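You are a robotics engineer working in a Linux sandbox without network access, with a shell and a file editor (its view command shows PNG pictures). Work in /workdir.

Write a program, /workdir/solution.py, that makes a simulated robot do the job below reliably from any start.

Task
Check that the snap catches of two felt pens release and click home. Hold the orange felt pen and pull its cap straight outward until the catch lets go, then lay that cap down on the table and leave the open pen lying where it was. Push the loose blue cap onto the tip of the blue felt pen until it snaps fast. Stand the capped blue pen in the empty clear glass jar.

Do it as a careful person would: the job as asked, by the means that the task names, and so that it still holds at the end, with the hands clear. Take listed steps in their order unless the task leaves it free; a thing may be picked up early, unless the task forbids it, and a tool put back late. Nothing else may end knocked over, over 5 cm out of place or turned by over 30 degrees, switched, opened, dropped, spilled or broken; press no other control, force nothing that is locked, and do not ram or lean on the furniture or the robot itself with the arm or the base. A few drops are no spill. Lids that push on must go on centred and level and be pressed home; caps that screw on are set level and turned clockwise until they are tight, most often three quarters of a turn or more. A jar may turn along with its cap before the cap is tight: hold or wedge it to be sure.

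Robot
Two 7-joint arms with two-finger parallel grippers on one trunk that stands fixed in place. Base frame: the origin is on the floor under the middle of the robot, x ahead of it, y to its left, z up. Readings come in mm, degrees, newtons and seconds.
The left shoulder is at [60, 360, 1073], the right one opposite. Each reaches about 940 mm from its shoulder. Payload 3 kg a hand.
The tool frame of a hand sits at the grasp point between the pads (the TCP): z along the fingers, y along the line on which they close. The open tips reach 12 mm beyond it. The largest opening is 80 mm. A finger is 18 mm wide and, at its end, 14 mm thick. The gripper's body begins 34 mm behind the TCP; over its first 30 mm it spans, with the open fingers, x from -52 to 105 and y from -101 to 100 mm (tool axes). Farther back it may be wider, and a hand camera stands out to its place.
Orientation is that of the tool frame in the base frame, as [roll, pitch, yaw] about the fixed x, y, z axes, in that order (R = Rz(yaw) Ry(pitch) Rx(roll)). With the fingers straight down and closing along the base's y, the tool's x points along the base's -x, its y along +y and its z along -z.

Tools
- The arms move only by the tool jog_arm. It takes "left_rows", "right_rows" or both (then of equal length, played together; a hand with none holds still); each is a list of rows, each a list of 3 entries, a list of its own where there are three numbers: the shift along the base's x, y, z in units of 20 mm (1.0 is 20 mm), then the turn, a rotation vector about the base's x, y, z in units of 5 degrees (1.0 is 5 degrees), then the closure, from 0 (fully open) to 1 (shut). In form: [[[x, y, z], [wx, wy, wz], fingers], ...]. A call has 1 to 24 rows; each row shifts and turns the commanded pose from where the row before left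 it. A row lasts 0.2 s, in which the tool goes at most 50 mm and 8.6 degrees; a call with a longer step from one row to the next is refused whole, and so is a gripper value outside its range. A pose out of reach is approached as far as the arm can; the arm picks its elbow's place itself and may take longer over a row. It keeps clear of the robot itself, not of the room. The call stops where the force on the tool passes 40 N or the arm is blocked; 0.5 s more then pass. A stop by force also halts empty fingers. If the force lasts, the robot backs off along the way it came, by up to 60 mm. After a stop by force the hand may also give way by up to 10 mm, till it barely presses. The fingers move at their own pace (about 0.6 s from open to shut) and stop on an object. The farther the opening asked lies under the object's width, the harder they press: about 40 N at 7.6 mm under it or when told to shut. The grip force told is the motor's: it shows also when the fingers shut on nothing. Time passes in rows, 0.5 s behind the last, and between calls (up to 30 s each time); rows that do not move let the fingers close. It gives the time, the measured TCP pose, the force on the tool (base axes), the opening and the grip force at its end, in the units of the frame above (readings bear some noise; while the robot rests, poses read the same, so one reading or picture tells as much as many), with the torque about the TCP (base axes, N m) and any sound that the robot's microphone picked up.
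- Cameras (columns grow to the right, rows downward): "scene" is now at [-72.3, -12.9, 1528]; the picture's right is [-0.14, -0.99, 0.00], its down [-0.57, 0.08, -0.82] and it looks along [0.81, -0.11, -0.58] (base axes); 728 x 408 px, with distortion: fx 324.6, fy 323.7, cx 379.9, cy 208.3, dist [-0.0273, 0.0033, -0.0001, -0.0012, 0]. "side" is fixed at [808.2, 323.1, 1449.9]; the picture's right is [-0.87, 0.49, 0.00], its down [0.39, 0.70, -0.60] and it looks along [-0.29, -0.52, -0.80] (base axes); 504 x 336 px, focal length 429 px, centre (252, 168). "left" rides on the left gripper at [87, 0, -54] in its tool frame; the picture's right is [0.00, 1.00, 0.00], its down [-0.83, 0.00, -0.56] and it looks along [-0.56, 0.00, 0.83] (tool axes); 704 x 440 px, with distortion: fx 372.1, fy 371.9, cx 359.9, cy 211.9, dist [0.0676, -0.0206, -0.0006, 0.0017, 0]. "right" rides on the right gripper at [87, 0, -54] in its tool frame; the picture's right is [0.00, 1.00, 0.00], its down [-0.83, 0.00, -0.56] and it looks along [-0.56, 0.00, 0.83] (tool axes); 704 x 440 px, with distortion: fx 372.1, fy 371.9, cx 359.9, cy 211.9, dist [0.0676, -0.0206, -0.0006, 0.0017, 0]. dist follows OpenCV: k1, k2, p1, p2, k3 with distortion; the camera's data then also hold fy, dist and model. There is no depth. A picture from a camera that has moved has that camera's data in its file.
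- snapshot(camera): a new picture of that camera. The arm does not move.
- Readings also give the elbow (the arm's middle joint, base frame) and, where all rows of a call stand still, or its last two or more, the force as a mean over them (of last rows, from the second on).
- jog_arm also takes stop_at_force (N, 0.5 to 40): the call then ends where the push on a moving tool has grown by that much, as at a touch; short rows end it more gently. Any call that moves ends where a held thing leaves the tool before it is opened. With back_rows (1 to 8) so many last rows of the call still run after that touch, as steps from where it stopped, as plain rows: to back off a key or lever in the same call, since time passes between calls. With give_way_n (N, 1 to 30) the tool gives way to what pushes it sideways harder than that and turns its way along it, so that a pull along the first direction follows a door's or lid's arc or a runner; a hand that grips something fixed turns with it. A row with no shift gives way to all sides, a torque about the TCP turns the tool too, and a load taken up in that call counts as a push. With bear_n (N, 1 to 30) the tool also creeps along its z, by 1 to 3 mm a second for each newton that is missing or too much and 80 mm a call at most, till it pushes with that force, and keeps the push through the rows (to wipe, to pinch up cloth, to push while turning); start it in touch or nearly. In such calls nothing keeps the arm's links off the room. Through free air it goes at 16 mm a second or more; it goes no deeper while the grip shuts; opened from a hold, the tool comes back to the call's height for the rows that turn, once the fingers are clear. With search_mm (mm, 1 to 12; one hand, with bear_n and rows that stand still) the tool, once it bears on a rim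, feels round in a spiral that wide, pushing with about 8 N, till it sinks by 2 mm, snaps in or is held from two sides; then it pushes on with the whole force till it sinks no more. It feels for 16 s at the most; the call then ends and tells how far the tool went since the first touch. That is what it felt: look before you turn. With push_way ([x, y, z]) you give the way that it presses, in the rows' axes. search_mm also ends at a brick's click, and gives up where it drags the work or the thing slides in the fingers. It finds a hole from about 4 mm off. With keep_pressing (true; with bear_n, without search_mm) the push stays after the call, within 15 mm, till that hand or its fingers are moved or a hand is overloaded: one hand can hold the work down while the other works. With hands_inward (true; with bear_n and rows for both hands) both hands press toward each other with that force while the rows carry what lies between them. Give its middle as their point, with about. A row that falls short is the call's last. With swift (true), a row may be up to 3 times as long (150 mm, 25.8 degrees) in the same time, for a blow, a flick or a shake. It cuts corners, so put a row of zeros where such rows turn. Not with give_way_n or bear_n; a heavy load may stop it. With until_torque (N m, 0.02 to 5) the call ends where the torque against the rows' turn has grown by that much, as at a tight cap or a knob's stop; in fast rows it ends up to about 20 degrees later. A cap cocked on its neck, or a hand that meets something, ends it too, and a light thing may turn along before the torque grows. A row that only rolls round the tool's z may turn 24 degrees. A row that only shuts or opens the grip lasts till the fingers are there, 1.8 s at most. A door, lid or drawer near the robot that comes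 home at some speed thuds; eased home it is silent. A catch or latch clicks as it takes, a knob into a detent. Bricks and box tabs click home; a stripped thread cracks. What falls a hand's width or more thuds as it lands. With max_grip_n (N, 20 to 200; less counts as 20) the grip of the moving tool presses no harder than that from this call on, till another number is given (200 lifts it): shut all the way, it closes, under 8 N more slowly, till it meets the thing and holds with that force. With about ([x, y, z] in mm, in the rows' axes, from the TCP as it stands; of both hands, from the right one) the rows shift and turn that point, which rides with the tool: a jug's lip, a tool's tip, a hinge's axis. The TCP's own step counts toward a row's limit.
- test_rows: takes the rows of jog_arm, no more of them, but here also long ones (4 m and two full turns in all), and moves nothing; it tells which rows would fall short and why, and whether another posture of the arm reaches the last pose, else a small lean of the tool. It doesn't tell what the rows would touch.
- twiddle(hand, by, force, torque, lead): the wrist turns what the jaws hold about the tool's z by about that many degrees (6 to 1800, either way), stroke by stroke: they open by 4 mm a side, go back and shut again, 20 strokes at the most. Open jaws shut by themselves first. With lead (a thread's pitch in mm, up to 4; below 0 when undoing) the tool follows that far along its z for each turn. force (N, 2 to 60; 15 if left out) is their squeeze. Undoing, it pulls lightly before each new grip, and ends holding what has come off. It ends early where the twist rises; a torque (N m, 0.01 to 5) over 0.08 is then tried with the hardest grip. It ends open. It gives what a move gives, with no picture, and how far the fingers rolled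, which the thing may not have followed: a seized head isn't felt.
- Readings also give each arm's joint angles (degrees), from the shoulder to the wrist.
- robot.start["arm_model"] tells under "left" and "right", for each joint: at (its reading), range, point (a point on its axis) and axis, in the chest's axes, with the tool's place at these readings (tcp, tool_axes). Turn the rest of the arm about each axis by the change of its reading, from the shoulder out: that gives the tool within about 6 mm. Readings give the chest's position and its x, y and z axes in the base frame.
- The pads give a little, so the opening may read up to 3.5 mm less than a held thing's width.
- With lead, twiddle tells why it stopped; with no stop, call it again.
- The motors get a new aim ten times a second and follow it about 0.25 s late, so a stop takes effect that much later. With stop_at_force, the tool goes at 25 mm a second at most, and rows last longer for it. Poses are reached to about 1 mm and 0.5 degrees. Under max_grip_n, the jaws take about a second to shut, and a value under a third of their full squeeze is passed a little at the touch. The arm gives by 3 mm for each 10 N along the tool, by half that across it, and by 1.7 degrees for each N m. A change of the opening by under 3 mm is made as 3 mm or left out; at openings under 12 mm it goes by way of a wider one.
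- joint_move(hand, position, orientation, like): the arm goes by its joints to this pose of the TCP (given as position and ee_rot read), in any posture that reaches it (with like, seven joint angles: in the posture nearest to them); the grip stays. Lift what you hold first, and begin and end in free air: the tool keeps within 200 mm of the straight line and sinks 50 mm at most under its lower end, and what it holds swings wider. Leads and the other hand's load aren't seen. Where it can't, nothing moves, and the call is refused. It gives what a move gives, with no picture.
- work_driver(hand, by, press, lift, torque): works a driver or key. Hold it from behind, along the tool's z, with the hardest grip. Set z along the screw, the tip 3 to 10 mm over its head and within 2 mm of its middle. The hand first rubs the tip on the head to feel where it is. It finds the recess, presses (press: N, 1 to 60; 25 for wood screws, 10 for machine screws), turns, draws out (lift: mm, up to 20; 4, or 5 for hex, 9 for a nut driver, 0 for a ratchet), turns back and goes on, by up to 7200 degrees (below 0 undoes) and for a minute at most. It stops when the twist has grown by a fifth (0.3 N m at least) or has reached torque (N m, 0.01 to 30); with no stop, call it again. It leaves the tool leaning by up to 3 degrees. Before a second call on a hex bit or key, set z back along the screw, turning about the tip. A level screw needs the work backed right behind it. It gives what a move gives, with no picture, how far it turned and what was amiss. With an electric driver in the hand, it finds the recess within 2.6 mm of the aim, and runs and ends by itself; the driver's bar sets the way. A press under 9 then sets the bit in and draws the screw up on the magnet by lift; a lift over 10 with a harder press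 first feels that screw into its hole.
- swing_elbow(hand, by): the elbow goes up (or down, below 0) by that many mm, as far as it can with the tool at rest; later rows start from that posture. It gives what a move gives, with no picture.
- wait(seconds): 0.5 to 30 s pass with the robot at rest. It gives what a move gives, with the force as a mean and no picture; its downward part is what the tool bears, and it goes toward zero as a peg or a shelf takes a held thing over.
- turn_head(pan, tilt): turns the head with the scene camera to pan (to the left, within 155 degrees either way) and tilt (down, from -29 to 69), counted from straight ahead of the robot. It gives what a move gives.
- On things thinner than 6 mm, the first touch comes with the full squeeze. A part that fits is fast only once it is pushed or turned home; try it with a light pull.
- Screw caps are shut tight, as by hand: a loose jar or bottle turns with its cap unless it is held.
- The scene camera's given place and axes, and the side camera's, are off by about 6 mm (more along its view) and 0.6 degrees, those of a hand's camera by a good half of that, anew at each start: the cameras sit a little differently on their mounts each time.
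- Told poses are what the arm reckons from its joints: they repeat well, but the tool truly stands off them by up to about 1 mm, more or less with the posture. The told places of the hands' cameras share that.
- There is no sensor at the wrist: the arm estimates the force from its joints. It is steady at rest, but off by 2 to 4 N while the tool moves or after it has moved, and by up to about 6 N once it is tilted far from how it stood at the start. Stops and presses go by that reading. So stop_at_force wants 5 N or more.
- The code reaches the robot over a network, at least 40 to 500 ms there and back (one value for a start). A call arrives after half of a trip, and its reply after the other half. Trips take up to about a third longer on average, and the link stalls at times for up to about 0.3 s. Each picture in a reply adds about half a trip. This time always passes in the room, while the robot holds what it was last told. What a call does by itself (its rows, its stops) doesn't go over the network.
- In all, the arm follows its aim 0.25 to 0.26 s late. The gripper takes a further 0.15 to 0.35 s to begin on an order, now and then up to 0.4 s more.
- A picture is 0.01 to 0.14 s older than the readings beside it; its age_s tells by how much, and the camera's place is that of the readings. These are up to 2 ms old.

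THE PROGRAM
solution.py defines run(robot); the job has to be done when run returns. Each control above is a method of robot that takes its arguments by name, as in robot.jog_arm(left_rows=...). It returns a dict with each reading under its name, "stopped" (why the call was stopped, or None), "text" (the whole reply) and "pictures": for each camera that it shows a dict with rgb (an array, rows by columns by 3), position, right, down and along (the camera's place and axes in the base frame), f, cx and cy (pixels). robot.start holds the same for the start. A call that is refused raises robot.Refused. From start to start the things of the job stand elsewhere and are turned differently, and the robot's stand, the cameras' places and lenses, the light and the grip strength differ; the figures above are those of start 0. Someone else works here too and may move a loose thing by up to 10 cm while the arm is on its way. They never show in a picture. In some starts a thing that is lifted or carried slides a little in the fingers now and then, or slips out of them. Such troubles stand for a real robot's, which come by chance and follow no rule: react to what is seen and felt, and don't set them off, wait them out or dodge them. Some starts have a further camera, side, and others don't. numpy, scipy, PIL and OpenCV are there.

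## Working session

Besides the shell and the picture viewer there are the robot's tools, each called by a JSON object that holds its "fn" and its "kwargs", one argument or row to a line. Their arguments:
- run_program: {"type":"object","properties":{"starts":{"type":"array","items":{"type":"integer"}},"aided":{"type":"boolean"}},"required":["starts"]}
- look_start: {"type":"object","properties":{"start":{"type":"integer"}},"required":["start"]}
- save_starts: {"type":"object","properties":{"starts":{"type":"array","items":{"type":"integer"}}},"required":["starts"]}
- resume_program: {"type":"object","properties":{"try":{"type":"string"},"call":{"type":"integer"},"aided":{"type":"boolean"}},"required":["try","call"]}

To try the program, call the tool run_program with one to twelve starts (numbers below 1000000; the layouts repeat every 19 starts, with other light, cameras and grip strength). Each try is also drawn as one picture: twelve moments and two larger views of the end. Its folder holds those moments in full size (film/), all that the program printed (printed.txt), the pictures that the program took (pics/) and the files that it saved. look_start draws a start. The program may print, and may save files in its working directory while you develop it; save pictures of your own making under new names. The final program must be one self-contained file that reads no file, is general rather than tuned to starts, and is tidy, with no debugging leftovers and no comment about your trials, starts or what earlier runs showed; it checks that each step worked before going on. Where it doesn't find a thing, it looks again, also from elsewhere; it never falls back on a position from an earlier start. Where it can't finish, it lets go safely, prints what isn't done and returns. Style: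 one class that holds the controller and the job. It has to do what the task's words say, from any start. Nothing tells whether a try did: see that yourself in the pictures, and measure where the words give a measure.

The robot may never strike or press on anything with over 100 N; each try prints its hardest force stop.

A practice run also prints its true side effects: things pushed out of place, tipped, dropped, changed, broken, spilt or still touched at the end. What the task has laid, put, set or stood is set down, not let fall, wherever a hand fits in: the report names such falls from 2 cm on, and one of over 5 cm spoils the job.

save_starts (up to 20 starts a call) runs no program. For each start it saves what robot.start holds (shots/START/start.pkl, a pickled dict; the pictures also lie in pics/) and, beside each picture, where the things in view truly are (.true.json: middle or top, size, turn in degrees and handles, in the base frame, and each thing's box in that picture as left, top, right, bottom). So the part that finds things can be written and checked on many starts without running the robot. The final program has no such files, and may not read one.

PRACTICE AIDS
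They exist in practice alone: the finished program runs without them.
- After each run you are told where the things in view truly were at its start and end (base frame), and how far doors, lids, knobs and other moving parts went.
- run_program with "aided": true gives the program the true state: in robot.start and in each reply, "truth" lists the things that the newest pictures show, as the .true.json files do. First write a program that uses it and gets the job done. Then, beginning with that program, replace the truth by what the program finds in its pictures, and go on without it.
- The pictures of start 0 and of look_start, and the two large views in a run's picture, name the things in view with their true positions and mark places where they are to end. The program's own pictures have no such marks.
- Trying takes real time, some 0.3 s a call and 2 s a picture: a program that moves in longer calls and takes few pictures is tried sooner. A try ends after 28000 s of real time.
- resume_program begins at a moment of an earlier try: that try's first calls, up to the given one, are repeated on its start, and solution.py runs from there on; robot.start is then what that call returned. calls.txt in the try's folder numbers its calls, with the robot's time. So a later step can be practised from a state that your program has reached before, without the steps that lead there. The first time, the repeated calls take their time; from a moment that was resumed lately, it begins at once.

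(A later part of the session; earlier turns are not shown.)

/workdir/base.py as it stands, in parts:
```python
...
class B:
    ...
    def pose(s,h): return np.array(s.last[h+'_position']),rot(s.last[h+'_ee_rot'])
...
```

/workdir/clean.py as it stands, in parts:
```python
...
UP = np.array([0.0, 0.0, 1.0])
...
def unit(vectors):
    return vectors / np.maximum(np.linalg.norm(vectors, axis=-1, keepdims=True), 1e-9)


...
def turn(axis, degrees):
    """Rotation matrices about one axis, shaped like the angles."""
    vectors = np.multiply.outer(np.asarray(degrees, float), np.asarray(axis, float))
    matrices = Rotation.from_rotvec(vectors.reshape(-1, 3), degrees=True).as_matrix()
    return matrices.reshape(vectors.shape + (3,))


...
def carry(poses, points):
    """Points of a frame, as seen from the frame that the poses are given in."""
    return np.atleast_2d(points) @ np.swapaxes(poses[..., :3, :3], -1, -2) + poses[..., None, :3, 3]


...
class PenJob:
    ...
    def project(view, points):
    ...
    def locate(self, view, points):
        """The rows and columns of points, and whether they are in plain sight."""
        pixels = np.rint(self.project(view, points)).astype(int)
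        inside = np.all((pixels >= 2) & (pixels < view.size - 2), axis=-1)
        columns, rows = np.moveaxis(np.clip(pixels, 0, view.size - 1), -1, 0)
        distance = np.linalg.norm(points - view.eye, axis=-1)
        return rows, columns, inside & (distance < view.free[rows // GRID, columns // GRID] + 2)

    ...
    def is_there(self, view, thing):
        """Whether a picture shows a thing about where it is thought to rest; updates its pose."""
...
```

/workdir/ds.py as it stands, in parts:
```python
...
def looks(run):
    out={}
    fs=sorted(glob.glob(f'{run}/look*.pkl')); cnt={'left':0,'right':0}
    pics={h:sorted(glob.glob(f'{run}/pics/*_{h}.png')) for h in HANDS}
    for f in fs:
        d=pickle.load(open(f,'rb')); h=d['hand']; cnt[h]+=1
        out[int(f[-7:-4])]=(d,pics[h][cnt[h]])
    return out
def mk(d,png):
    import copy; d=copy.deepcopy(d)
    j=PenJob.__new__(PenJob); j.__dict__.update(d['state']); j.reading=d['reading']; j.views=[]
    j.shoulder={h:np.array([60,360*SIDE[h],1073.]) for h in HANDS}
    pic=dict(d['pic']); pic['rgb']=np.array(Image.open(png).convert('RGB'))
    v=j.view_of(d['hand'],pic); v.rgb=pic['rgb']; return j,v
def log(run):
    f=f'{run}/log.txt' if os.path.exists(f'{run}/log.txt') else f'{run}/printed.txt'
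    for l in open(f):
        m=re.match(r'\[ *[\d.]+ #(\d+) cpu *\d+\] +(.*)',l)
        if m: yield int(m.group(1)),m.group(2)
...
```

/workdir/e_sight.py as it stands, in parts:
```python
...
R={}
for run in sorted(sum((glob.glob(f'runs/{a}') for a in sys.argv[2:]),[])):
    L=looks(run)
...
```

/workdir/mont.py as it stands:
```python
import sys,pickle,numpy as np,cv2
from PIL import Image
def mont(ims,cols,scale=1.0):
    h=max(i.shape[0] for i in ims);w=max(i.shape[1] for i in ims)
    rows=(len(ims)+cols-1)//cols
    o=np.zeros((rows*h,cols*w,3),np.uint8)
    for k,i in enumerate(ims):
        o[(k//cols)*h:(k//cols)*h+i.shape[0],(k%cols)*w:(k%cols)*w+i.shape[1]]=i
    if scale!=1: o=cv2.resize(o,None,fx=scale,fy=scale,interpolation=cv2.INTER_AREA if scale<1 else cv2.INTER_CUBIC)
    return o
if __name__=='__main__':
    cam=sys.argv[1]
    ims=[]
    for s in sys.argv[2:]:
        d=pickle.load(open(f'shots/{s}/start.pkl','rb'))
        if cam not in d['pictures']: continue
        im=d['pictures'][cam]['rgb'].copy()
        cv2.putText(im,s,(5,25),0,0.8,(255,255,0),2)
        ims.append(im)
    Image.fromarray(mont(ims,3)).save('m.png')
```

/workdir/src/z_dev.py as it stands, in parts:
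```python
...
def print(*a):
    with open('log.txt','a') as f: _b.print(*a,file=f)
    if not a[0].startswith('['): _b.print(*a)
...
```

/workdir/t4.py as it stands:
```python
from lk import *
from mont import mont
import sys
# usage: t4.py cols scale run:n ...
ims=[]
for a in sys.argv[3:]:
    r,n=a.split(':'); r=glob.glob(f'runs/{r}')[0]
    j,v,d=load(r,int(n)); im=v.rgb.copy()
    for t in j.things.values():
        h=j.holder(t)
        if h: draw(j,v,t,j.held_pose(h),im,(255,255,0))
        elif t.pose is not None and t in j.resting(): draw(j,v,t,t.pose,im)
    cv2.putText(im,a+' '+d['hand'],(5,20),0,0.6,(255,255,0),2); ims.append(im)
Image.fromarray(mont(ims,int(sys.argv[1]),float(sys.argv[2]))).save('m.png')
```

{"fn": "run_program", "kwargs": {
  "starts": [0,1,4,8,9,13,17,18]
}}

```text
start 0: the program ran to its end; ended at 323 s after 211 calls; force stops 0; side effects: none; picture: runs/020_start0/film.png
truly, at the start (base frame, mm): felt pen middle [666.0, 96.0, 727.0], turned -90.0 degrees; felt pen middle [666.0, -200.0, 727.0], turned -90.0 degrees; water jar top [740.0, -109.0, 724.0], turned -16.0 degrees; felt pen lid middle [615.0, 94.0, 728.0], turned -90.0 degrees; felt pen lid middle [650.0, -130.0, 739.0], turned -90.0 degrees; water jar middle [740.0, -109.0, 762.0], turned -16.0 degrees; blank plywood gift tag middle [880.0, 118.0, 721.0], turned -90.0 degrees
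truly, at the end (base frame, mm): felt pen middle [664.0, 100.0, 727.0], turned -87.0 degrees; felt pen middle [738.0, -109.0, 788.0], turned -113.0 degrees; water jar top [740.0, -109.0, 724.0], turned -16.0 degrees; felt pen lid middle [739.0, -109.0, 840.0], turned 14.0 degrees; water jar middle [740.0, -109.0, 762.0], turned -16.0 degrees; felt pen lid middle [663.0, 6.0, 728.0], turned 62.0 degrees; blank plywood gift tag middle [880.0, 118.0, 721.0], turned -90.0 degrees; wooden disc middle [896.0, -202.0, 722.0], turned -90.0 degrees; craft stick frame middle [920.0, -50.0, 722.0], turned -90.0 degrees; scratch art board middle [892.0, 290.0, 721.0], turned -90.0 degrees
truly, parts that move: spin art machine on-off key slides from 0 (shut) to 4 (open) mm: -0 at the start, -0 to -0 on the way, -0 at the end; glue gun on-off key slides from 0 (shut) to 4 (open) mm: -0 at the start, -0 to -0 on the way, -0 at the end; spin art machine turntable turns from 0 (shut) to 360 (open) degrees: 0 at the start, 0 to 0 on the way, 0 at the end; glue gun trigger slides from 0 (shut) to 8 (open) mm: -0 at the start, -0 to -0 on the way, -0 at the end; spin art machine paint arm turns from 0 (shut) to 90 (open) degrees: 0 at the start, 0 to 0 on the way, 0 at the end
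Setback: sabotage.
The job is done.

start 1: the program ran to its end; ended at 431 s after 369 calls; force stops 0; side effects: none; picture: runs/020_start1/film.png
truly, at the start (base frame, mm): felt pen middle [716.0, 146.0, 727.0], turned -90.0 degrees; felt pen middle [716.0, -150.0, 727.0], turned -90.0 degrees; water jar top [743.0, 218.0, 724.0], turned 79.0 degrees; felt pen lid middle [700.0, -80.0, 739.0], turned -90.0 degrees; water jar middle [743.0, 218.0, 762.0], turned 79.0 degrees; felt pen lid middle [665.0, 144.0, 728.0], turned -90.0 degrees; wooden disc middle [946.0, -152.0, 722.0], turned -90.0 degrees; spin art machine on-off key middle [913.0, -371.0, 755.0], slid to -0.0 (shut 0.0, open 4.0); rechargeable cell middle [1035.0, -239.0, 768.0], turned -90.0 degrees; blank plywood gift tag middle [930.0, 168.0, 721.0], turned -90.0 degrees; scratch art board middle [942.0, 340.0, 721.0], turned -90.0 degrees; craft stick frame middle [970.0, 0.0, 722.0], turned -90.0 degrees; wooden disc middle [1046.0, -152.0, 722.0], turned -90.0 degrees
truly, at the end (base frame, mm): felt pen middle [707.0, 146.0, 727.0], turned -86.0 degrees; felt pen middle [718.0, 21.0, 727.0], turned 60.0 degrees; water jar top [743.0, 218.0, 724.0], turned 79.0 degrees; felt pen lid middle [704.0, -56.0, 728.0], turned -31.0 degrees; felt pen lid middle [716.0, 86.0, 728.0], turned -60.0 degrees; spin art machine on-off key middle [913.0, -371.0, 755.0], slid to -0.0 (shut 0.0, open 4.0); wooden disc middle [946.0, -152.0, 722.0], turned -90.0 degrees; water jar middle [743.0, 218.0, 762.0], turned 79.0 degrees; craft stick frame middle [970.0, 0.0, 722.0], turned -90.0 degrees; spin art machine turntable middle [1035.0, -365.0, 758.0], turned to 0.0 degrees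 (shut 0.0, open 360.0); blank plywood gift tag middle [930.0, 168.0, 721.0], turned -90.0 degrees; spin art machine middle [1017.0, -356.0, 769.0], turned -90.0 degrees; glue gun trigger middle [1075.0, -26.0, 812.0], slid to -0.0 (shut 0.0, open 8.0); wooden disc middle [1046.0, -152.0, 722.0], turned -90.0 degrees; rechargeable cell middle [1035.0, -239.0, 768.0], turned -90.0 degrees; glue gun middle [1075.0, -7.0, 796.0], turned -90.0 degrees
truly, parts that move: spin art machine on-off key slides from 0 (shut) to 4 (open) mm: -0 at the start, -0 to -0 on the way, -0 at the end; spin art machine turntable turns from 0 (shut) to 360 (open) degrees: 0 at the start, 0 to 0 on the way, 0 at the end; glue gun on-off key slides from 0 (shut) to 4 (open) mm: -0 at the start, -0 to -0 on the way, -0 at the end; glue gun trigger slides from 0 (shut) to 8 (open) mm: -0 at the start, -0 to -0 on the way, -0 at the end; spin art machine paint arm turns from 0 (shut) to 90 (open) degrees: 0 at the start, 0 to 0 on the way, 0 at the end
Setback: sabotage.
Setback: the blue pen slipped out of the right hand.
Setback: the blue cap slipped out of the right hand.
Setback: the right hand's camera can't make out the blue pen.
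Setback: the right hand's camera can't make out the blue pen.
Setback: the right hand's camera can't make out the blue pen.
Setback: the blue cap lies the other way round.
Setback: the blue cap slipped out of the left hand.
Setback: the blue cap lies the other way round.
Not done: snapping the blue cap on; standing the blue pen in the jar.

start 4: the program ran to its end; ended at 490 s after 385 calls; force stops 0; side effects: none; picture: runs/020_start4/film.png
truly, at the start (base frame, mm): felt pen middle [716.0, 97.0, 727.0], turned -90.0 degrees; felt pen middle [716.0, -200.0, 727.0], turned -90.0 degrees; water jar top [832.0, -90.0, 724.0], turned 62.0 degrees; felt pen lid middle [665.0, 94.0, 728.0], turned -90.0 degrees; felt pen lid middle [700.0, -130.0, 739.0], turned -90.0 degrees; water jar middle [832.0, -90.0, 762.0], turned 62.0 degrees; spin art machine on-off key middle [913.0, -421.0, 755.0], slid to -0.0 (shut 0.0, open 4.0)
truly, at the end (base frame, mm): felt pen middle [714.0, 99.0, 727.0], turned -87.0 degrees; felt pen middle [659.0, -82.0, 727.0], turned 0.0 degrees; water jar top [832.0, -90.0, 724.0], turned 62.0 degrees; felt pen lid middle [693.0, -2.0, 728.0], turned -30.0 degrees; felt pen lid middle [676.0, 35.0, 728.0], turned 90.0 degrees; water jar middle [832.0, -90.0, 762.0], turned 62.0 degrees; scratch art board middle [942.0, 290.0, 721.0], turned -90.0 degrees; blank plywood gift tag middle [930.0, 118.0, 721.0], turned -90.0 degrees; wooden stylus middle [1002.0, 290.0, 724.0], turned -90.0 degrees; craft stick frame middle [970.0, -50.0, 722.0], turned -90.0 degrees; wooden disc middle [946.0, -202.0, 722.0], turned -90.0 degrees; fish picture disc middle [990.0, 390.0, 721.0], turned -90.0 degrees;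 ink pad middle [1022.0, 118.0, 726.0], turned -90.0 degrees; rainbow picture disc middle [990.0, 462.0, 721.0], turned -90.0 degrees; wet plaster plaque middle [934.0, 534.0, 724.0], turned -90.0 degrees; rubber stamp middle [1090.0, 146.0, 752.0], turned -90.0 degrees
truly, parts that move: spin art machine on-off key slides from 0 (shut) to 4 (open) mm: -0 at the start, -0 to -0 on the way, -0 at the end; glue gun on-off key slides from 0 (shut) to 4 (open) mm: -0 at the start, -0 to -0 on the way, -0 at the end; spin art machine turntable turns from 0 (shut) to 360 (open) degrees: 0 at the start, 0 to 0 on the way, 0 at the end; glue gun trigger slides from 0 (shut) to 8 (open) mm: -0 at the start, -0 to -0 on the way, -0 at the end; spin art machine paint arm turns from 0 (shut) to 90 (open) degrees: 0 at the start, 0 to 0 on the way, 0 at the end
Setback: sabotage.
Setback: the blue cap lies the other way round.
Setback: the blue cap did not snap on.
Setback: the blue cap lies the other way round.
Setback: the left hand's camera can't make out the blue pen.
Setback: the left hand's camera can't make out the blue pen.
Setback: the blue cap lies the other way round.
Setback: the blue cap lies the other way round.
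Setback: the left hand's camera can't make out the blue pen.
Not done: snapping the blue cap on; standing the blue pen in the jar.

start 8: the program ran to its end; ended at 380 s after 259 calls; force stops 0; side effects: none; picture: runs/020_start8/film.png
truly, at the start (base frame, mm): felt pen middle [666.0, 146.0, 727.0], turned -90.0 degrees; felt pen middle [666.0, -150.0, 727.0], turned -90.0 degrees; water jar top [698.0, 12.0, 724.0], turned -19.0 degrees; felt pen lid middle [650.0, -80.0, 739.0], turned -90.0 degrees; felt pen lid middle [615.0, 144.0, 728.0], turned -90.0 degrees; spin art machine on-off key middle [863.0, -371.0, 755.0], slid to -0.0 (shut 0.0, open 4.0); water jar middle [698.0, 12.0, 762.0], turned -19.0 degrees; wooden disc middle [896.0, -152.0, 722.0], turned -90.0 degrees; rechargeable cell middle [985.0, -239.0, 768.0], turned -90.0 degrees; spin art machine turntable middle [985.0, -365.0, 758.0], turned to 0.0 degrees (shut 0.0, open 360.0); spin art machine middle [967.0, -356.0, 769.0], turned -90.0 degrees
truly, at the end (base frame, mm): felt pen middle [664.0, 154.0, 727.0], turned -87.0 degrees; felt pen middle [693.0, 13.0, 788.0], turned -100.0 degrees; water jar top [698.0, 12.0, 724.0], turned -19.0 degrees; felt pen lid middle [693.0, 13.0, 840.0], turned 137.0 degrees; felt pen lid middle [630.0, 84.0, 728.0], turned -90.0 degrees; water jar middle [698.0, 12.0, 762.0], turned -19.0 degrees; blank plywood gift tag middle [880.0, 168.0, 721.0], turned -90.0 degrees; wooden disc middle [896.0, -152.0, 722.0], turned -90.0 degrees
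truly, parts that move: spin art machine on-off key slides from 0 (shut) to 4 (open) mm: -0 at the start, -0 to -0 on the way, -0 at the end; spin art machine turntable turns from 0 (shut) to 360 (open) degrees: 0 at the start, 0 to 0 on the way, 0 at the end; glue gun trigger slides from 0 (shut) to 8 (open) mm: -0 at the start, -0 to -0 on the way, -0 at the end; glue gun on-off key slides from 0 (shut) to 4 (open) mm: -0 at the start, -0 to -0 on the way, -0 at the end
Setback: sabotage.
Setback: the blue cap lies the other way round.
Setback: the blue cap lies the other way round.
The job is done.

start 9: the program ran to its end; ended at 220 s after 170 calls; force stops 0; side effects: none; picture: runs/020_start9/film.png
truly, at the start (base frame, mm): felt pen middle [666.0, 146.0, 727.0], turned -90.0 degrees; felt pen middle [666.0, -150.0, 727.0], turned -90.0 degrees; water jar top [788.0, 45.0, 724.0], turned 91.0 degrees; felt pen lid middle [615.0, 144.0, 728.0], turned -90.0 degrees; felt pen lid middle [650.0, -80.0, 739.0], turned -90.0 degrees; water jar middle [788.0, 45.0, 762.0], turned 91.0 degrees
truly, at the end (base frame, mm): felt pen middle [665.0, 150.0, 727.0], turned -87.0 degrees; felt pen middle [787.0, 47.0, 788.0], turned -100.0 degrees; water jar top [788.0, 45.0, 724.0], turned 91.0 degrees; felt pen lid middle [787.0, 47.0, 840.0], turned -85.0 degrees; water jar middle [788.0, 45.0, 762.0], turned 91.0 degrees; felt pen lid middle [665.0, 29.0, 728.0], turned -61.0 degrees; spin art machine on-off key middle [863.0, -371.0, 755.0], slid to -0.0 (shut 0.0, open 4.0); wooden disc middle [896.0, -152.0, 722.0], turned -90.0 degrees; blank plywood gift tag middle [880.0, 168.0, 721.0], turned -90.0 degrees; rechargeable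 cell middle [985.0, -239.0, 768.0], turned -90.0 degrees; scratch art board middle [892.0, 340.0, 721.0], turned -90.0 degrees; spin art machine turntable middle [985.0, -365.0, 758.0], turned to 0.0 degrees (shut 0.0, open 360.0); craft stick frame middle [920.0, 0.0, 722.0], turned -90.0 degrees; spin art machine middle [967.0, -356.0, 769.0], turned -90.0 degrees; ink pad middle [972.0, 168.0, 726.0], turned -90.0 degrees; wooden disc middle [996.0, -152.0, 722.0], turned -90.0 degrees
truly, parts that move: spin art machine on-off key slides from 0 (shut) to 4 (open) mm: -0 at the start, -0 to -0 on the way, -0 at the end; glue gun on-off key slides from 0 (shut) to 4 (open) mm: -0 at the start, -0 to -0 on the way, -0 at the end; spin art machine turntable turns from 0 (shut) to 360 (open) degrees: 0 at the start, 0 to 0 on the way, 0 at the end; glue gun trigger slides from 0 (shut) to 8 (open) mm: -0 at the start, -0 to -0 on the way, -0 at the end
Setback: the left hand found no way to set the blue cap down.
The job is done.

start 13: the program ran to its end; ended at 520 s after 352 calls; force stops 0; side effects: none; picture: runs/020_start13/film.png
truly, at the start (base frame, mm): felt pen middle [666.0, 146.0, 727.0], turned -90.0 degrees; felt pen middle [666.0, -150.0, 727.0], turned -90.0 degrees; water jar top [705.0, 42.0, 724.0], turned 72.0 degrees; felt pen lid middle [615.0, 144.0, 728.0], turned -90.0 degrees; felt pen lid middle [650.0, -80.0, 739.0], turned -90.0 degrees; water jar middle [705.0, 42.0, 762.0], turned 72.0 degrees; spin art machine on-off key middle [863.0, -371.0, 755.0], slid to -0.0 (shut 0.0, open 4.0); blank plywood gift tag middle [880.0, 168.0, 721.0], turned -90.0 degrees; scratch art board middle [892.0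, 340.0, 721.0], turned -90.0 degrees; wooden disc middle [896.0, -152.0, 722.0], turned -90.0 degrees
truly, at the end (base frame, mm): felt pen middle [665.0, 148.0, 727.0], turned -87.0 degrees; felt pen middle [708.0, 42.0, 788.0], turned 80.0 degrees; water jar top [705.0, 42.0, 724.0], turned 72.0 degrees; felt pen lid middle [708.0, 42.0, 840.0], turned -7.0 degrees; water jar middle [705.0, 42.0, 762.0], turned 72.0 degrees; felt pen lid middle [609.0, -14.0, 728.0], turned -90.0 degrees; blank plywood gift tag middle [880.0, 168.0, 721.0], turned -90.0 degrees; wooden disc middle [896.0, -152.0, 722.0], turned -90.0 degrees
truly, parts that move: spin art machine on-off key slides from 0 (shut) to 4 (open) mm: -0 at the start, -0 to -0 on the way, -0 at the end; spin art machine turntable turns from 0 (shut) to 360 (open) degrees: 0 at the start, 0 to 0 on the way, 0 at the end; glue gun on-off key slides from 0 (shut) to 4 (open) mm: -0 at the start, -0 to -0 on the way, -0 at the end; glue gun trigger slides from 0 (shut) to 8 (open) mm: -0 at the start, -0 to -0 on the way, -0 at the end
Setback: sabotage.
Setback: the blue cap lies the other way round.
Setback: the blue cap lies the other way round.
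Setback: the blue cap did not snap on.
Setback: the blue cap did not snap on.
Setback: the blue cap did not snap on.
Setback: the blue cap lies the other way round.
The job is done.

start 17: the program ran to its end; ended at 275 s after 182 calls; force stops 0; side effects: none; picture: runs/020_start17/film.png
truly, at the start (base frame, mm): felt pen middle [666.0, 147.0, 727.0], turned -90.0 degrees; felt pen middle [666.0, -150.0, 727.0], turned -90.0 degrees; water jar top [792.0, -121.0, 724.0], turned 177.0 degrees; felt pen lid middle [650.0, -80.0, 739.0], turned -90.0 degrees; felt pen lid middle [615.0, 144.0, 728.0], turned -90.0 degrees; water jar middle [792.0, -121.0, 762.0], turned 177.0 degrees; spin art machine on-off key middle [863.0, -371.0, 755.0], slid to -0.0 (shut 0.0, open 4.0); wooden disc middle [896.0, -152.0, 722.0], turned -90.0 degrees
truly, at the end (base frame, mm): felt pen middle [664.0, 150.0, 727.0], turned -87.0 degrees; felt pen middle [790.0, -120.0, 788.0], turned -163.0 degrees; water jar top [792.0, -121.0, 724.0], turned 177.0 degrees; felt pen lid middle [790.0, -120.0, 840.0], turned -55.0 degrees; felt pen lid middle [667.0, 24.0, 728.0], turned 0.0 degrees; water jar middle [792.0, -121.0, 762.0], turned 177.0 degrees; blank plywood gift tag middle [880.0, 168.0, 721.0], turned -90.0 degrees; wooden disc middle [896.0, -152.0, 722.0], turned -90.0 degrees
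truly, parts that move: spin art machine on-off key slides from 0 (shut) to 4 (open) mm: -0 at the start, -0 to -0 on the way, -0 at the end; spin art machine turntable turns from 0 (shut) to 360 (open) degrees: 0 at the start, 0 to 0 on the way, 0 at the end; glue gun on-off key slides from 0 (shut) to 4 (open) mm: -0 at the start, -0 to -0 on the way, -0 at the end; glue gun trigger slides from 0 (shut) to 8 (open) mm: -0 at the start, -0 to -0 on the way, -0 at the end; spin art machine paint arm turns from 0 (shut) to 90 (open) degrees: 0 at the start, 0 to 0 on the way, 0 at the end
Setback: sabotage.
The job is done.

start 18: the program ran to its end; ended at 506 s after 444 calls; force stops 0; side effects: felt pen/cap on the floor; picture: runs/020_start18/film.png
truly, at the start (base frame, mm): felt pen middle [666.0, 197.0, 727.0], turned -90.0 degrees; felt pen middle [666.0, -100.0, 727.0], turned -90.0 degrees; water jar top [743.0, 112.0, 724.0], turned -105.0 degrees; felt pen lid middle [615.0, 194.0, 728.0], turned -90.0 degrees; felt pen lid middle [650.0, -30.0, 739.0], turned -90.0 degrees; water jar middle [743.0, 112.0, 762.0], turned -105.0 degrees; spin art machine on-off key middle [863.0, -321.0, 755.0], slid to -0.0 (shut 0.0, open 4.0); wooden disc middle [896.0, -102.0, 722.0], turned -90.0 degrees; rechargeable cell middle [985.0, -189.0, 768.0], turned -90.0 degrees; blank plywood gift tag middle [880.0, 218.0, 721.0], turned -90.0 degrees; craft stick frame middle [920.0, 50.0, 722.0], turned -90.0 degrees
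truly, at the end (base frame, mm): felt pen middle [692.0, 210.0, 727.0], turned -83.0 degrees; felt pen middle [741.0, 115.0, 788.0], turned 134.0 degrees; water jar top [743.0, 112.0, 724.0], turned -105.0 degrees; felt pen lid middle [741.0, 115.0, 840.0], turned -104.0 degrees; water jar middle [743.0, 112.0, 762.0], turned -105.0 degrees
truly, parts that move: spin art machine on-off key slides from 0 (shut) to 4 (open) mm: -0 at the start, -0 to -0 on the way, -0 at the end; spin art machine turntable turns from 0 (shut) to 360 (open) degrees: 0 at the start, 0 to 0 on the way, 0 at the end; glue gun on-off key slides from 0 (shut) to 4 (open) mm: -0 at the start, -0 to -0 on the way, -0 at the end; spin art machine paint arm turns from 0 (shut) to 90 (open) degrees: 0 at the start, 0 to 0 on the way, 0 at the end; spin art machine red paint pump slides from 0 (shut) to 4 (open) mm: -0 at the start, -0 to -0 on the way, -0 at the end; glue gun trigger slides from 0 (shut) to 8 (open) mm: -0 at the start, -0 to -0 on the way, -0 at the end
Setback: sabotage.
Setback: the left hand met something short of the blue pen.
Setback: the left hand met something short of the blue pen.
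Setback: the blue cap slipped out of the right hand.
Setback: the blue cap lies the other way round.
Setback: the blue pen slipped out of the right hand.
Setback: not everything is where it belongs.
Setback: the orange cap was not found.
Setback: the orange cap was not found.
Not done: laying the orange cap down; laying the orange pen back.
```

```bash
cd /workdir; cat > sl.py <<'E'
import sys,re
# short log from a marker
f=sys.argv[1]; L=open(f'runs/{f}/log.txt').read().split('\n'); i=next((k for k,l in enumerate(L) if (sys.argv[2] if len(sys.argv)>2 else 'SABOTAGE') in l),0)
n=int(sys.argv[3]) if len(sys.argv)>3 else 999
out=[]
for l in L[i:]:
    if 'free place' in l and 'Setback' not in l or 'detect jar' in l or '>> lower' in l or '>> recover' in l or '>> survey' in l: continue
    l=re.sub(r' cpu *\d+\] +','] ',l); l=re.sub(r' d \d+ bend.*','',l); l=re.sub(r'\(min [\d.]+\) ','',l); l=re.sub(r'stopped stopped in (row \d+).*?: (.{22}).*heard',r'STOP \1 \2',l); l=re.sub(r' +',' ',l); l=re.sub(r'^\[ ?[\d.]+ ','[',l)
    out.append(l[:150])
print('\n'.join(out[:n]))
E
python3 sl.py 020_start18 SABOTAGE 130
```

```text
[#68] SABOTAGE blue pen [706. 176. 728.] [1. 0.04 0. ] gap 10 drop 24
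[#68] >> pick left blue pen
[#72] travel left to the blue pen cost 12.8 [ 687. -102. 830.] z [ 0.17 -0. -0.99] x [-0.99 0. -0.17]
[#73] there True blue pen at [ 667.7 -100.2 726.5] ax [-1. -0. -0.] table 720.0
[#75] travel left to the blue pen cost 11.4 [ 695. -100. 780.] z [ 0.18 -0. -0.98] x [-0.98 0. -0.18]
[#76] there True blue pen at [ 667.8 -100.2 727. ] ax [-1. -0. -0.] table 719.5
[#80] seized left 12.2 40.0 off [ 0.4 0.2 -0.5 0.1 0. 0.1]
[#82] inspect left blue pen sup 0.89 change [-0.1 -0.1 -0.2 -0. -0.7 -0.1] at [668.6 -99.5 771.7] ax [-1. -0. -0.01]
[#85] travel left to set the blue pen down cost 3.4 [670. 175. 804.] z [-0.16 -0. -0.99] x [ 0.99 0.04 -0.16]
[#86] let go left [672.2 174.7 759.4] [-1.3, -1.2, 3.1] [738.7 177.5 752.2]
Setback: sabotage.
[#88] let go left [682. 175.1 817.9] [-0.5, -2.7, 1.7] 
[#89] let go right [ 668.5 -392.6 899.8] [-1.0, 0.0, 0.9] 
[#97] detect blue pen 0.91 at [705.5 176.5 726. ] ax [ 1. 0.04 -0. ]
[#97] detect blue cap 1.0 at [650.8 -29.8 739.2] ax [-0. 0. 1.]
[#97] >> nudge blue pen at [706.5 176.4 726. ] ax [ 1. 0.04 -0. ]
[#100] travel left to push the blue pen cost 23.6 [792. 199. 798.] z [ 0.11 -0.41 -0.9 ] x [ 0.24 -0.87 0.43]
[#101] there True blue pen at [704.2 176.9 727. ] ax [ 1. 0.04 -0. ] table 720.0
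[#105] STOP row 3 the force on the tool None
[#107] nudged True
[#113] detect blue pen 0.92 at [637. 179. 725.9] ax [ 0.91 -0.41 -0. ]
[#113] detect blue cap 1.0 at [651. -29.5 739.4] ax [-0. 0. 1.]
[#113] >> push_cap_on
[#113] >> pick right blue cap
[#115] travel right to the blue cap cost 4.3 [602. -34. 834.] z [ 0.5 0. -0.87] x [-0.87 0. -0.5 ]
[#116] there True blue cap at [655. -31.1 737.8] ax [-0. 0. 1.] table 720.0
[#120] travel right to the blue cap cost 4.1 [631. -29. 787.] z [ 0.5 -0. -0.87] x [-0.87 0. -0.5 ]
[#121] there True blue cap at [656.9 -31.5 737.3] ax [-0. 0. 1.] table 720.0
[#125] seized right 16.1 39.5 off [-0. 0.6 0.4 -0. 0.1 0.3]
[#127] inspect right blue cap sup 0.94 change [ 2.5 -0.2 -3.9 0.1 0.7 -0.1] at [652.8 -32.5 784.9] ax [0.02 0. 1. ]
[#127] >> pick left blue pen
[#131] travel left to the blue pen cost 5.3 [597. 196. 833.] z [ 0. -0. -1.] x [-0.91 0.42 -0.01]
[#132] there True blue pen at [638.3 178. 725.7] ax [ 0.91 -0.41 -0. ] table 720.0
[#134] travel left to the blue pen cost 5.5 [599. 195. 778.] z [-0. 0. -1.] x [-0.91 0.41 0. ]
[#135] there True blue pen at [638.4 177.7 725.6] ax [ 0.91 -0.41 0. ] table 718.7
[#137] STOP row 9 the force on the tool None
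Setback: the left hand met something short of the blue pen.
[#137] let go left [599.6 195.8 739.2] [2.7, -1.8, 2.0] 
[#143] detect blue pen 0.96 at [637.3 178.8 725.4] ax [ 0.91 -0.41 0. ]
[#143] >> push_cap_on
[#143] >> pick left blue pen
[#145] travel left to the blue pen cost 20.3 [597. 197. 832.] z [-0. -0. -1.] x [-0.91 0.41 0. ]
[#146] there True blue pen at [637.9 178.1 725.5] ax [ 0.91 -0.41 0. ] table 718.6
[#148] travel left to the blue pen cost 20.4 [599. 197. 777.] z [ 0. 0. -1.] x [-0.91 0.41 -0. ]
[#149] there True blue pen at [638.4 177.5 726. ] ax [ 0.91 -0.41 0. ] table 718.5
[#151] STOP row 9 the force on the tool None
Setback: the left hand met something short of the blue pen.
[#151] let go left [599.3 194.6 738.4] [-1.4, -1.7, 3.3] 
[#152] >> unload right
[#152] >> put_down right
[#156] STOP row 6 the held thing left th None
Setback: the blue cap slipped out of the right hand.
[#156] let go left [669.2 259.6 899.3] [1.7, -2.6, 1.8] 
[#157] let go right [ 668.1 -175.9 789. ] [-0.8, -0.7, 0.4] 
[#165] detect blue pen 0.97 at [636.9 178.5 725.8] ax [ 0.91 -0.41 0. ]
[#165] detect blue cap 0.97 at [ 627.5 -197.1 727.4] ax [-0.99 0.1 0. ]
[#171] detect blue cap 0.91 at [ 627.5 -197.1 727.4] ax [-0.99 0.1 0. ]
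[#171] >> push_cap_on
[#171] >> pick right blue pen
[#175] travel right to the blue pen cost 13.2 [581. 204. 834.] z [ 0.16 -0.07 -0.98] x [ 0.9 -0.4 0.17]
[#176] there True blue pen at [636. 178. 726.5] ax [ 0.91 -0.41 -0. ] table 719.0
[#178] travel right to the blue pen cost 12.3 [588. 201. 779.] z [ 0.16 -0.07 -0.98] x [ 0.9 -0.4 0.17]
[#179] there True blue pen at [636.1 177.5 727. ] ax [ 0.91 -0.41 -0. ] table 719.5
[#183] seized right 12.5 40.3 off [ 0. 0.5 0.2 -0.1 0. -0.2]
[#185] inspect right blue pen sup 0.87 change [ 0.9 -0.8 2.2 0.1 -1. -0.5] at [637.4 177. 770.9] ax [ 0.91 -0.41 -0.02]
[#185] >> regrip blue pen
[#185] >> put_down right
[#187] travel right to set the blue pen down cost 2.6 [622. -32. 780.] z [ 0.2 0. -0.98] x [ 0.98 -0.01 0.2 ]
[#188] inspect right blue pen sup 0.87 change [-1.1 0.6 5.2 -0.1 -3.6 0.3] at [668.5 -33.2 769. ] ax [ 1. -0.01 -0.06]
[#191] STOP row 10 the force on the tool None
[#191] let go right [622.2 -34. 735.6] [-0.8, 1.2, 2.4] [700.7 -34.3 726.5]
[#194] there True blue pen at [669.1 -34.4 726.9] ax [ 1. -0.01 -0. ] table 720.0
[#194] >> pick left blue pen
[#199] travel left to the blue pen cost 33.4 [646. -35. 834.] z [ 0. 0.01 -1. ] x [-1. 0.01 0. ]
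[#200] there True blue pen at [670.8 -33.4 726.3] ax [ 1. -0. -0.] table 719.9
[#202] travel left to the blue pen cost 33.4 [649. -33. 779.] z [-0. -0. -1.] x [-1. 0.01 0. ]
[#203] there True blue pen at [671.3 -33.5 726.5] ax [ 1. -0. 0.] table 719.3
[#207] seized left 12.5 40.7 off [ 0.3 -0.2 -0.4 0.1 -0.2 0. ]
[#209] inspect left blue pen sup 0.76 change [-0.6 -0. -1.9 -0. -1.5 -0. ] at [671.5 -33.7 772.3] ax [ 1. -0. 0.03]
[#209] >> pick right blue cap
[#213] travel right to the blue cap cost 6.8 [ 667. -201. 830.] z [-0.34 0.03 -0.94] x [-0.94 0.08 0.34]
[#214] there True blue cap at [ 626.8 -196.3 727.1] ax [ 1. -0.09 -0. ] table 719.5
[#216] travel right to the blue cap cost 6.6 [ 649. -198. 778.] z [-0.34 0.03 -0.94] x [-0.94 0.09 0.34]
[#217] there True blue cap at [ 626.6 -196. 727.6] ax [ 1. -0.09 -0. ] table 719.5
[#217] mouth
Setback: the blue cap lies the other way round.
[#217] let go right [ 649.6 -198.6 778.2] [-1.3, 0.2, 0.2] 
[#223] detect blue cap 0.97 at [ 627.6 -197.2 728.1] ax [-0.99 0.11 0. ]
[#226] detect blue cap 0.97 at [ 627.6 -197.2 728.1] ax [-0.99 0.11 0. ]
[#229] detect blue cap 0.95 at [ 626.9 -196. 727.1] ax [-0.99 0.12 0. ]
[#229] >> push_cap_on
[#229] >> pick right blue cap
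[#232] travel right to the blue cap cost 7.7 [ 584. -190. 831.] z [ 0.35 -0.03 -0.94] x [ 0.93 -0.09 0.35]
[#233] there True blue cap at [ 624.7 -195. 729.2] ax [-1. 0.09 0. ] table 719.5
[#235] travel right to the blue cap cost 6.7 [ 603. -192. 780.] z [ 0.34 -0.03 -0.94] x [ 0.94 -0.09 0.34]
[#236] there True blue cap at [ 624.4 -195.2 728.2] ax [-1. 0.09 0. ] table 719.5
[#236] mouth
[#240] seized right 15.0 40.7 off [-0.6 0.4 -0. 0.1 -0.1 -0.1]
[#242] inspect right blue cap sup 1.00 change [ 0.5 -0. 0.7 -0. -0.3 0. ] at [ 624.3 -195.6 773. ] ax [-1. 0.09 0.01]
[#242] >> meet left
[#244] travel left to meet the other cost 2.7 [617. 56. 839.] z [-0.04 -0.77 -0.64] x [-0.92 0.28 -0.28]
[#247] travel right to the other's blue pen cost 1.4 [745. 8. 881.] z [ 0.04 0.75 -0.66] x [-1. -0. -0.07]
[#248] inspect left blue pen sup 0.83 change [-1.1 0. -3.2 0. -3.6 -0.1] at [638.6 46.5 842.5] ax [ 0.92 -0.21 0.33]
[#249] inspect right blue cap sup 0.94 change [-0.5 0.1 0.5 -0. -0. 0.1] at [742.2 16.3 873.9] ax [ 0.92 -0.26 0.29]
[#249] sight right [ 0.5 -2.6 -5.1 1.9 2.9 -3.3] at [639. 45.9 839.1] ax [ 0.92 -0.27 0.28]
[#251] inspect right blue cap sup 0.89 change [ 0. 0. -0.2 -0. 0.5 0.1] at [724.1 20.4 865.7] ax [ 0.92 -0.27 0.27]
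[#251] sight right [-2.2 -1.7 -5.4 1.9 2.8 -3.5] at [636. 46.6 838.9] ax [ 0.92 -0.28 0.28]
[#254] shift 4.0 [-3.2, -0.7, 1.5] [2.6, 0.0, 4.1]
[#255] shift 4.0 [-8.6, 2.2, 1.2] [7.5, -1.7, 4.9]
[#256] shift 4.0 [-11.4, 3.1, 0.7] [10.7, -3.0, 5.2]
[#257] shift 4.0 [-14.3, 3.7, 0.2] [14.4, -3.1, 6.2]
[#258] stopped None heard snap
[#258] shift 4.0 [-18.0, 6.4, -1.4] [17.0, -4.3, 6.4]
[#259] shift 11.0 [-8.8, 0.2, -0.3] [6.6, -2.1, 5.4]
[#260] shift 4.8 [-3.3, -1.4, 2.3] [1.9, 0.0, 3.1]
[#260] let go right [686.7 22.4 862.6] [1.9, 0.0, 3.1] 
[#262] >> stand_in_jar
[#262] >> hand_over blue pen end
[#262] >> meet left
[#266] travel left to meet the other cost 4.7 [616. 91. 829.] z [ 0.29 -0.36 -0.89] x [-0.56 0.69 -0.46]
[#268] travel right to the other's blue pen cost 4.3 [680. 4. 912.] z [-0.32 0.53 -0.78] x [-0.67 0.45 0.58]
[#269] inspect left blue pen sup 0.80 change [ 0.8 -0.1 -0.5 -0. 0.1 0.3] at [629.6 73.2 835.5] ax [ 0.53 -0.66 0.54]
[#270] sight right [ 1.3 -2.9 -5.1 0.5 -0.2 -0.7] at [631.2 70.6 830.5] ax [ 0.52 -0.67 0.53]
[#272] sight right [ 1.5 -2.9 -6.1 0.7 -0.1 -0.8] at [631.4 70.8 829.9] ax [ 0.52 -0.67 0.53]
[#276] seized right 15.9 40.4 off [ 0.3 1. -1.5 -0. 0.1 0.1]
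[#276] let go left [615.4 90.9 828.4] [0.1, 1.8, 1.1] [618.2 87.3 798.9]
[#279] inspect right blue pen sup 1.00 change [ 1.9 -0. -0.9 0.2 4.7 -0.1] at [629.2 71.9 833.2] ax [ 0.56 -0.69 0.46]
[#283] STOP row 5 the held thing left th None
Setback: the blue pen slipped out of the right hand.
[#283] let go left [668.5 398.1 899.1] [-0.3, -3.0, 1.4] 
```

```bash
cd /workdir; python3 t4.py 3 0.75 020_start18:101 020_start18:110 020_start18:113 020_start18:132 020_start18:135 020_start18:143; cat > ms.py <<'E'
# all mouth checks: crop, ratio
from ds import *
ims=[]
for run in sorted(sum((glob.glob(f'runs/{a}') for a in sys.argv[1:]),[])):
    L=None; lg=list(log(run))
    for i,(n,s) in enumerate(lg):
        if s.startswith('mouth'):
            L=L or looks(run); j,v=mk(*L[n]); cap=j.things['blue cap']; j.is_there(v,cap)
            ring = turn(UP, np.arange(0, 360, 30))[..., 0]
            inside, rim = (np.median(v.level[j.locate(v, carry(cap.pose, r * ring))[:2]]) - 25 for r in (3.0, 6.9))
            c=j.project(v,cap.pose[:3,3]).round().astype(int); k=3
            im=cv2.resize(v.rgb,None,fx=k,fy=k,interpolation=cv2.INTER_CUBIC)
            for r in (3,6.9):
                for p in j.project(v,carry(cap.pose,r*ring)): cv2.circle(im,tuple(np.rint((p+.5)*k-.5).astype(int).tolist()),1,(255,255,0),-1)
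            im=cv2.copyMakeBorder(im,150,150,150,150,0)[c[1]*k+20:c[1]*k+240,c[0]*k+50:c[0]*k+250].copy()
            ang=np.degrees(np.arccos(-unit(v.eye-cap.pose[:3,3])@cap.pose[:3,2]))
            cv2.putText(im,f'{run[-7:]}:{n}',(2,14),0,.5,(255,255,0),1); cv2.putText(im,f'{inside:.0f}/{rim:.0f}={inside/rim:.2f} a{ang:.0f}',(2,212),0,.5,(255,255,0),1); ims.append(im)
while len(ims)%7: ims.append(0*ims[0])
Image.fromarray(np.vstack([np.hstack(ims[i:i+7]) for i in range(0,len(ims),7)])).save('m1.png')
E
python3 ms.py '020*'
```

```text
(no output)
```

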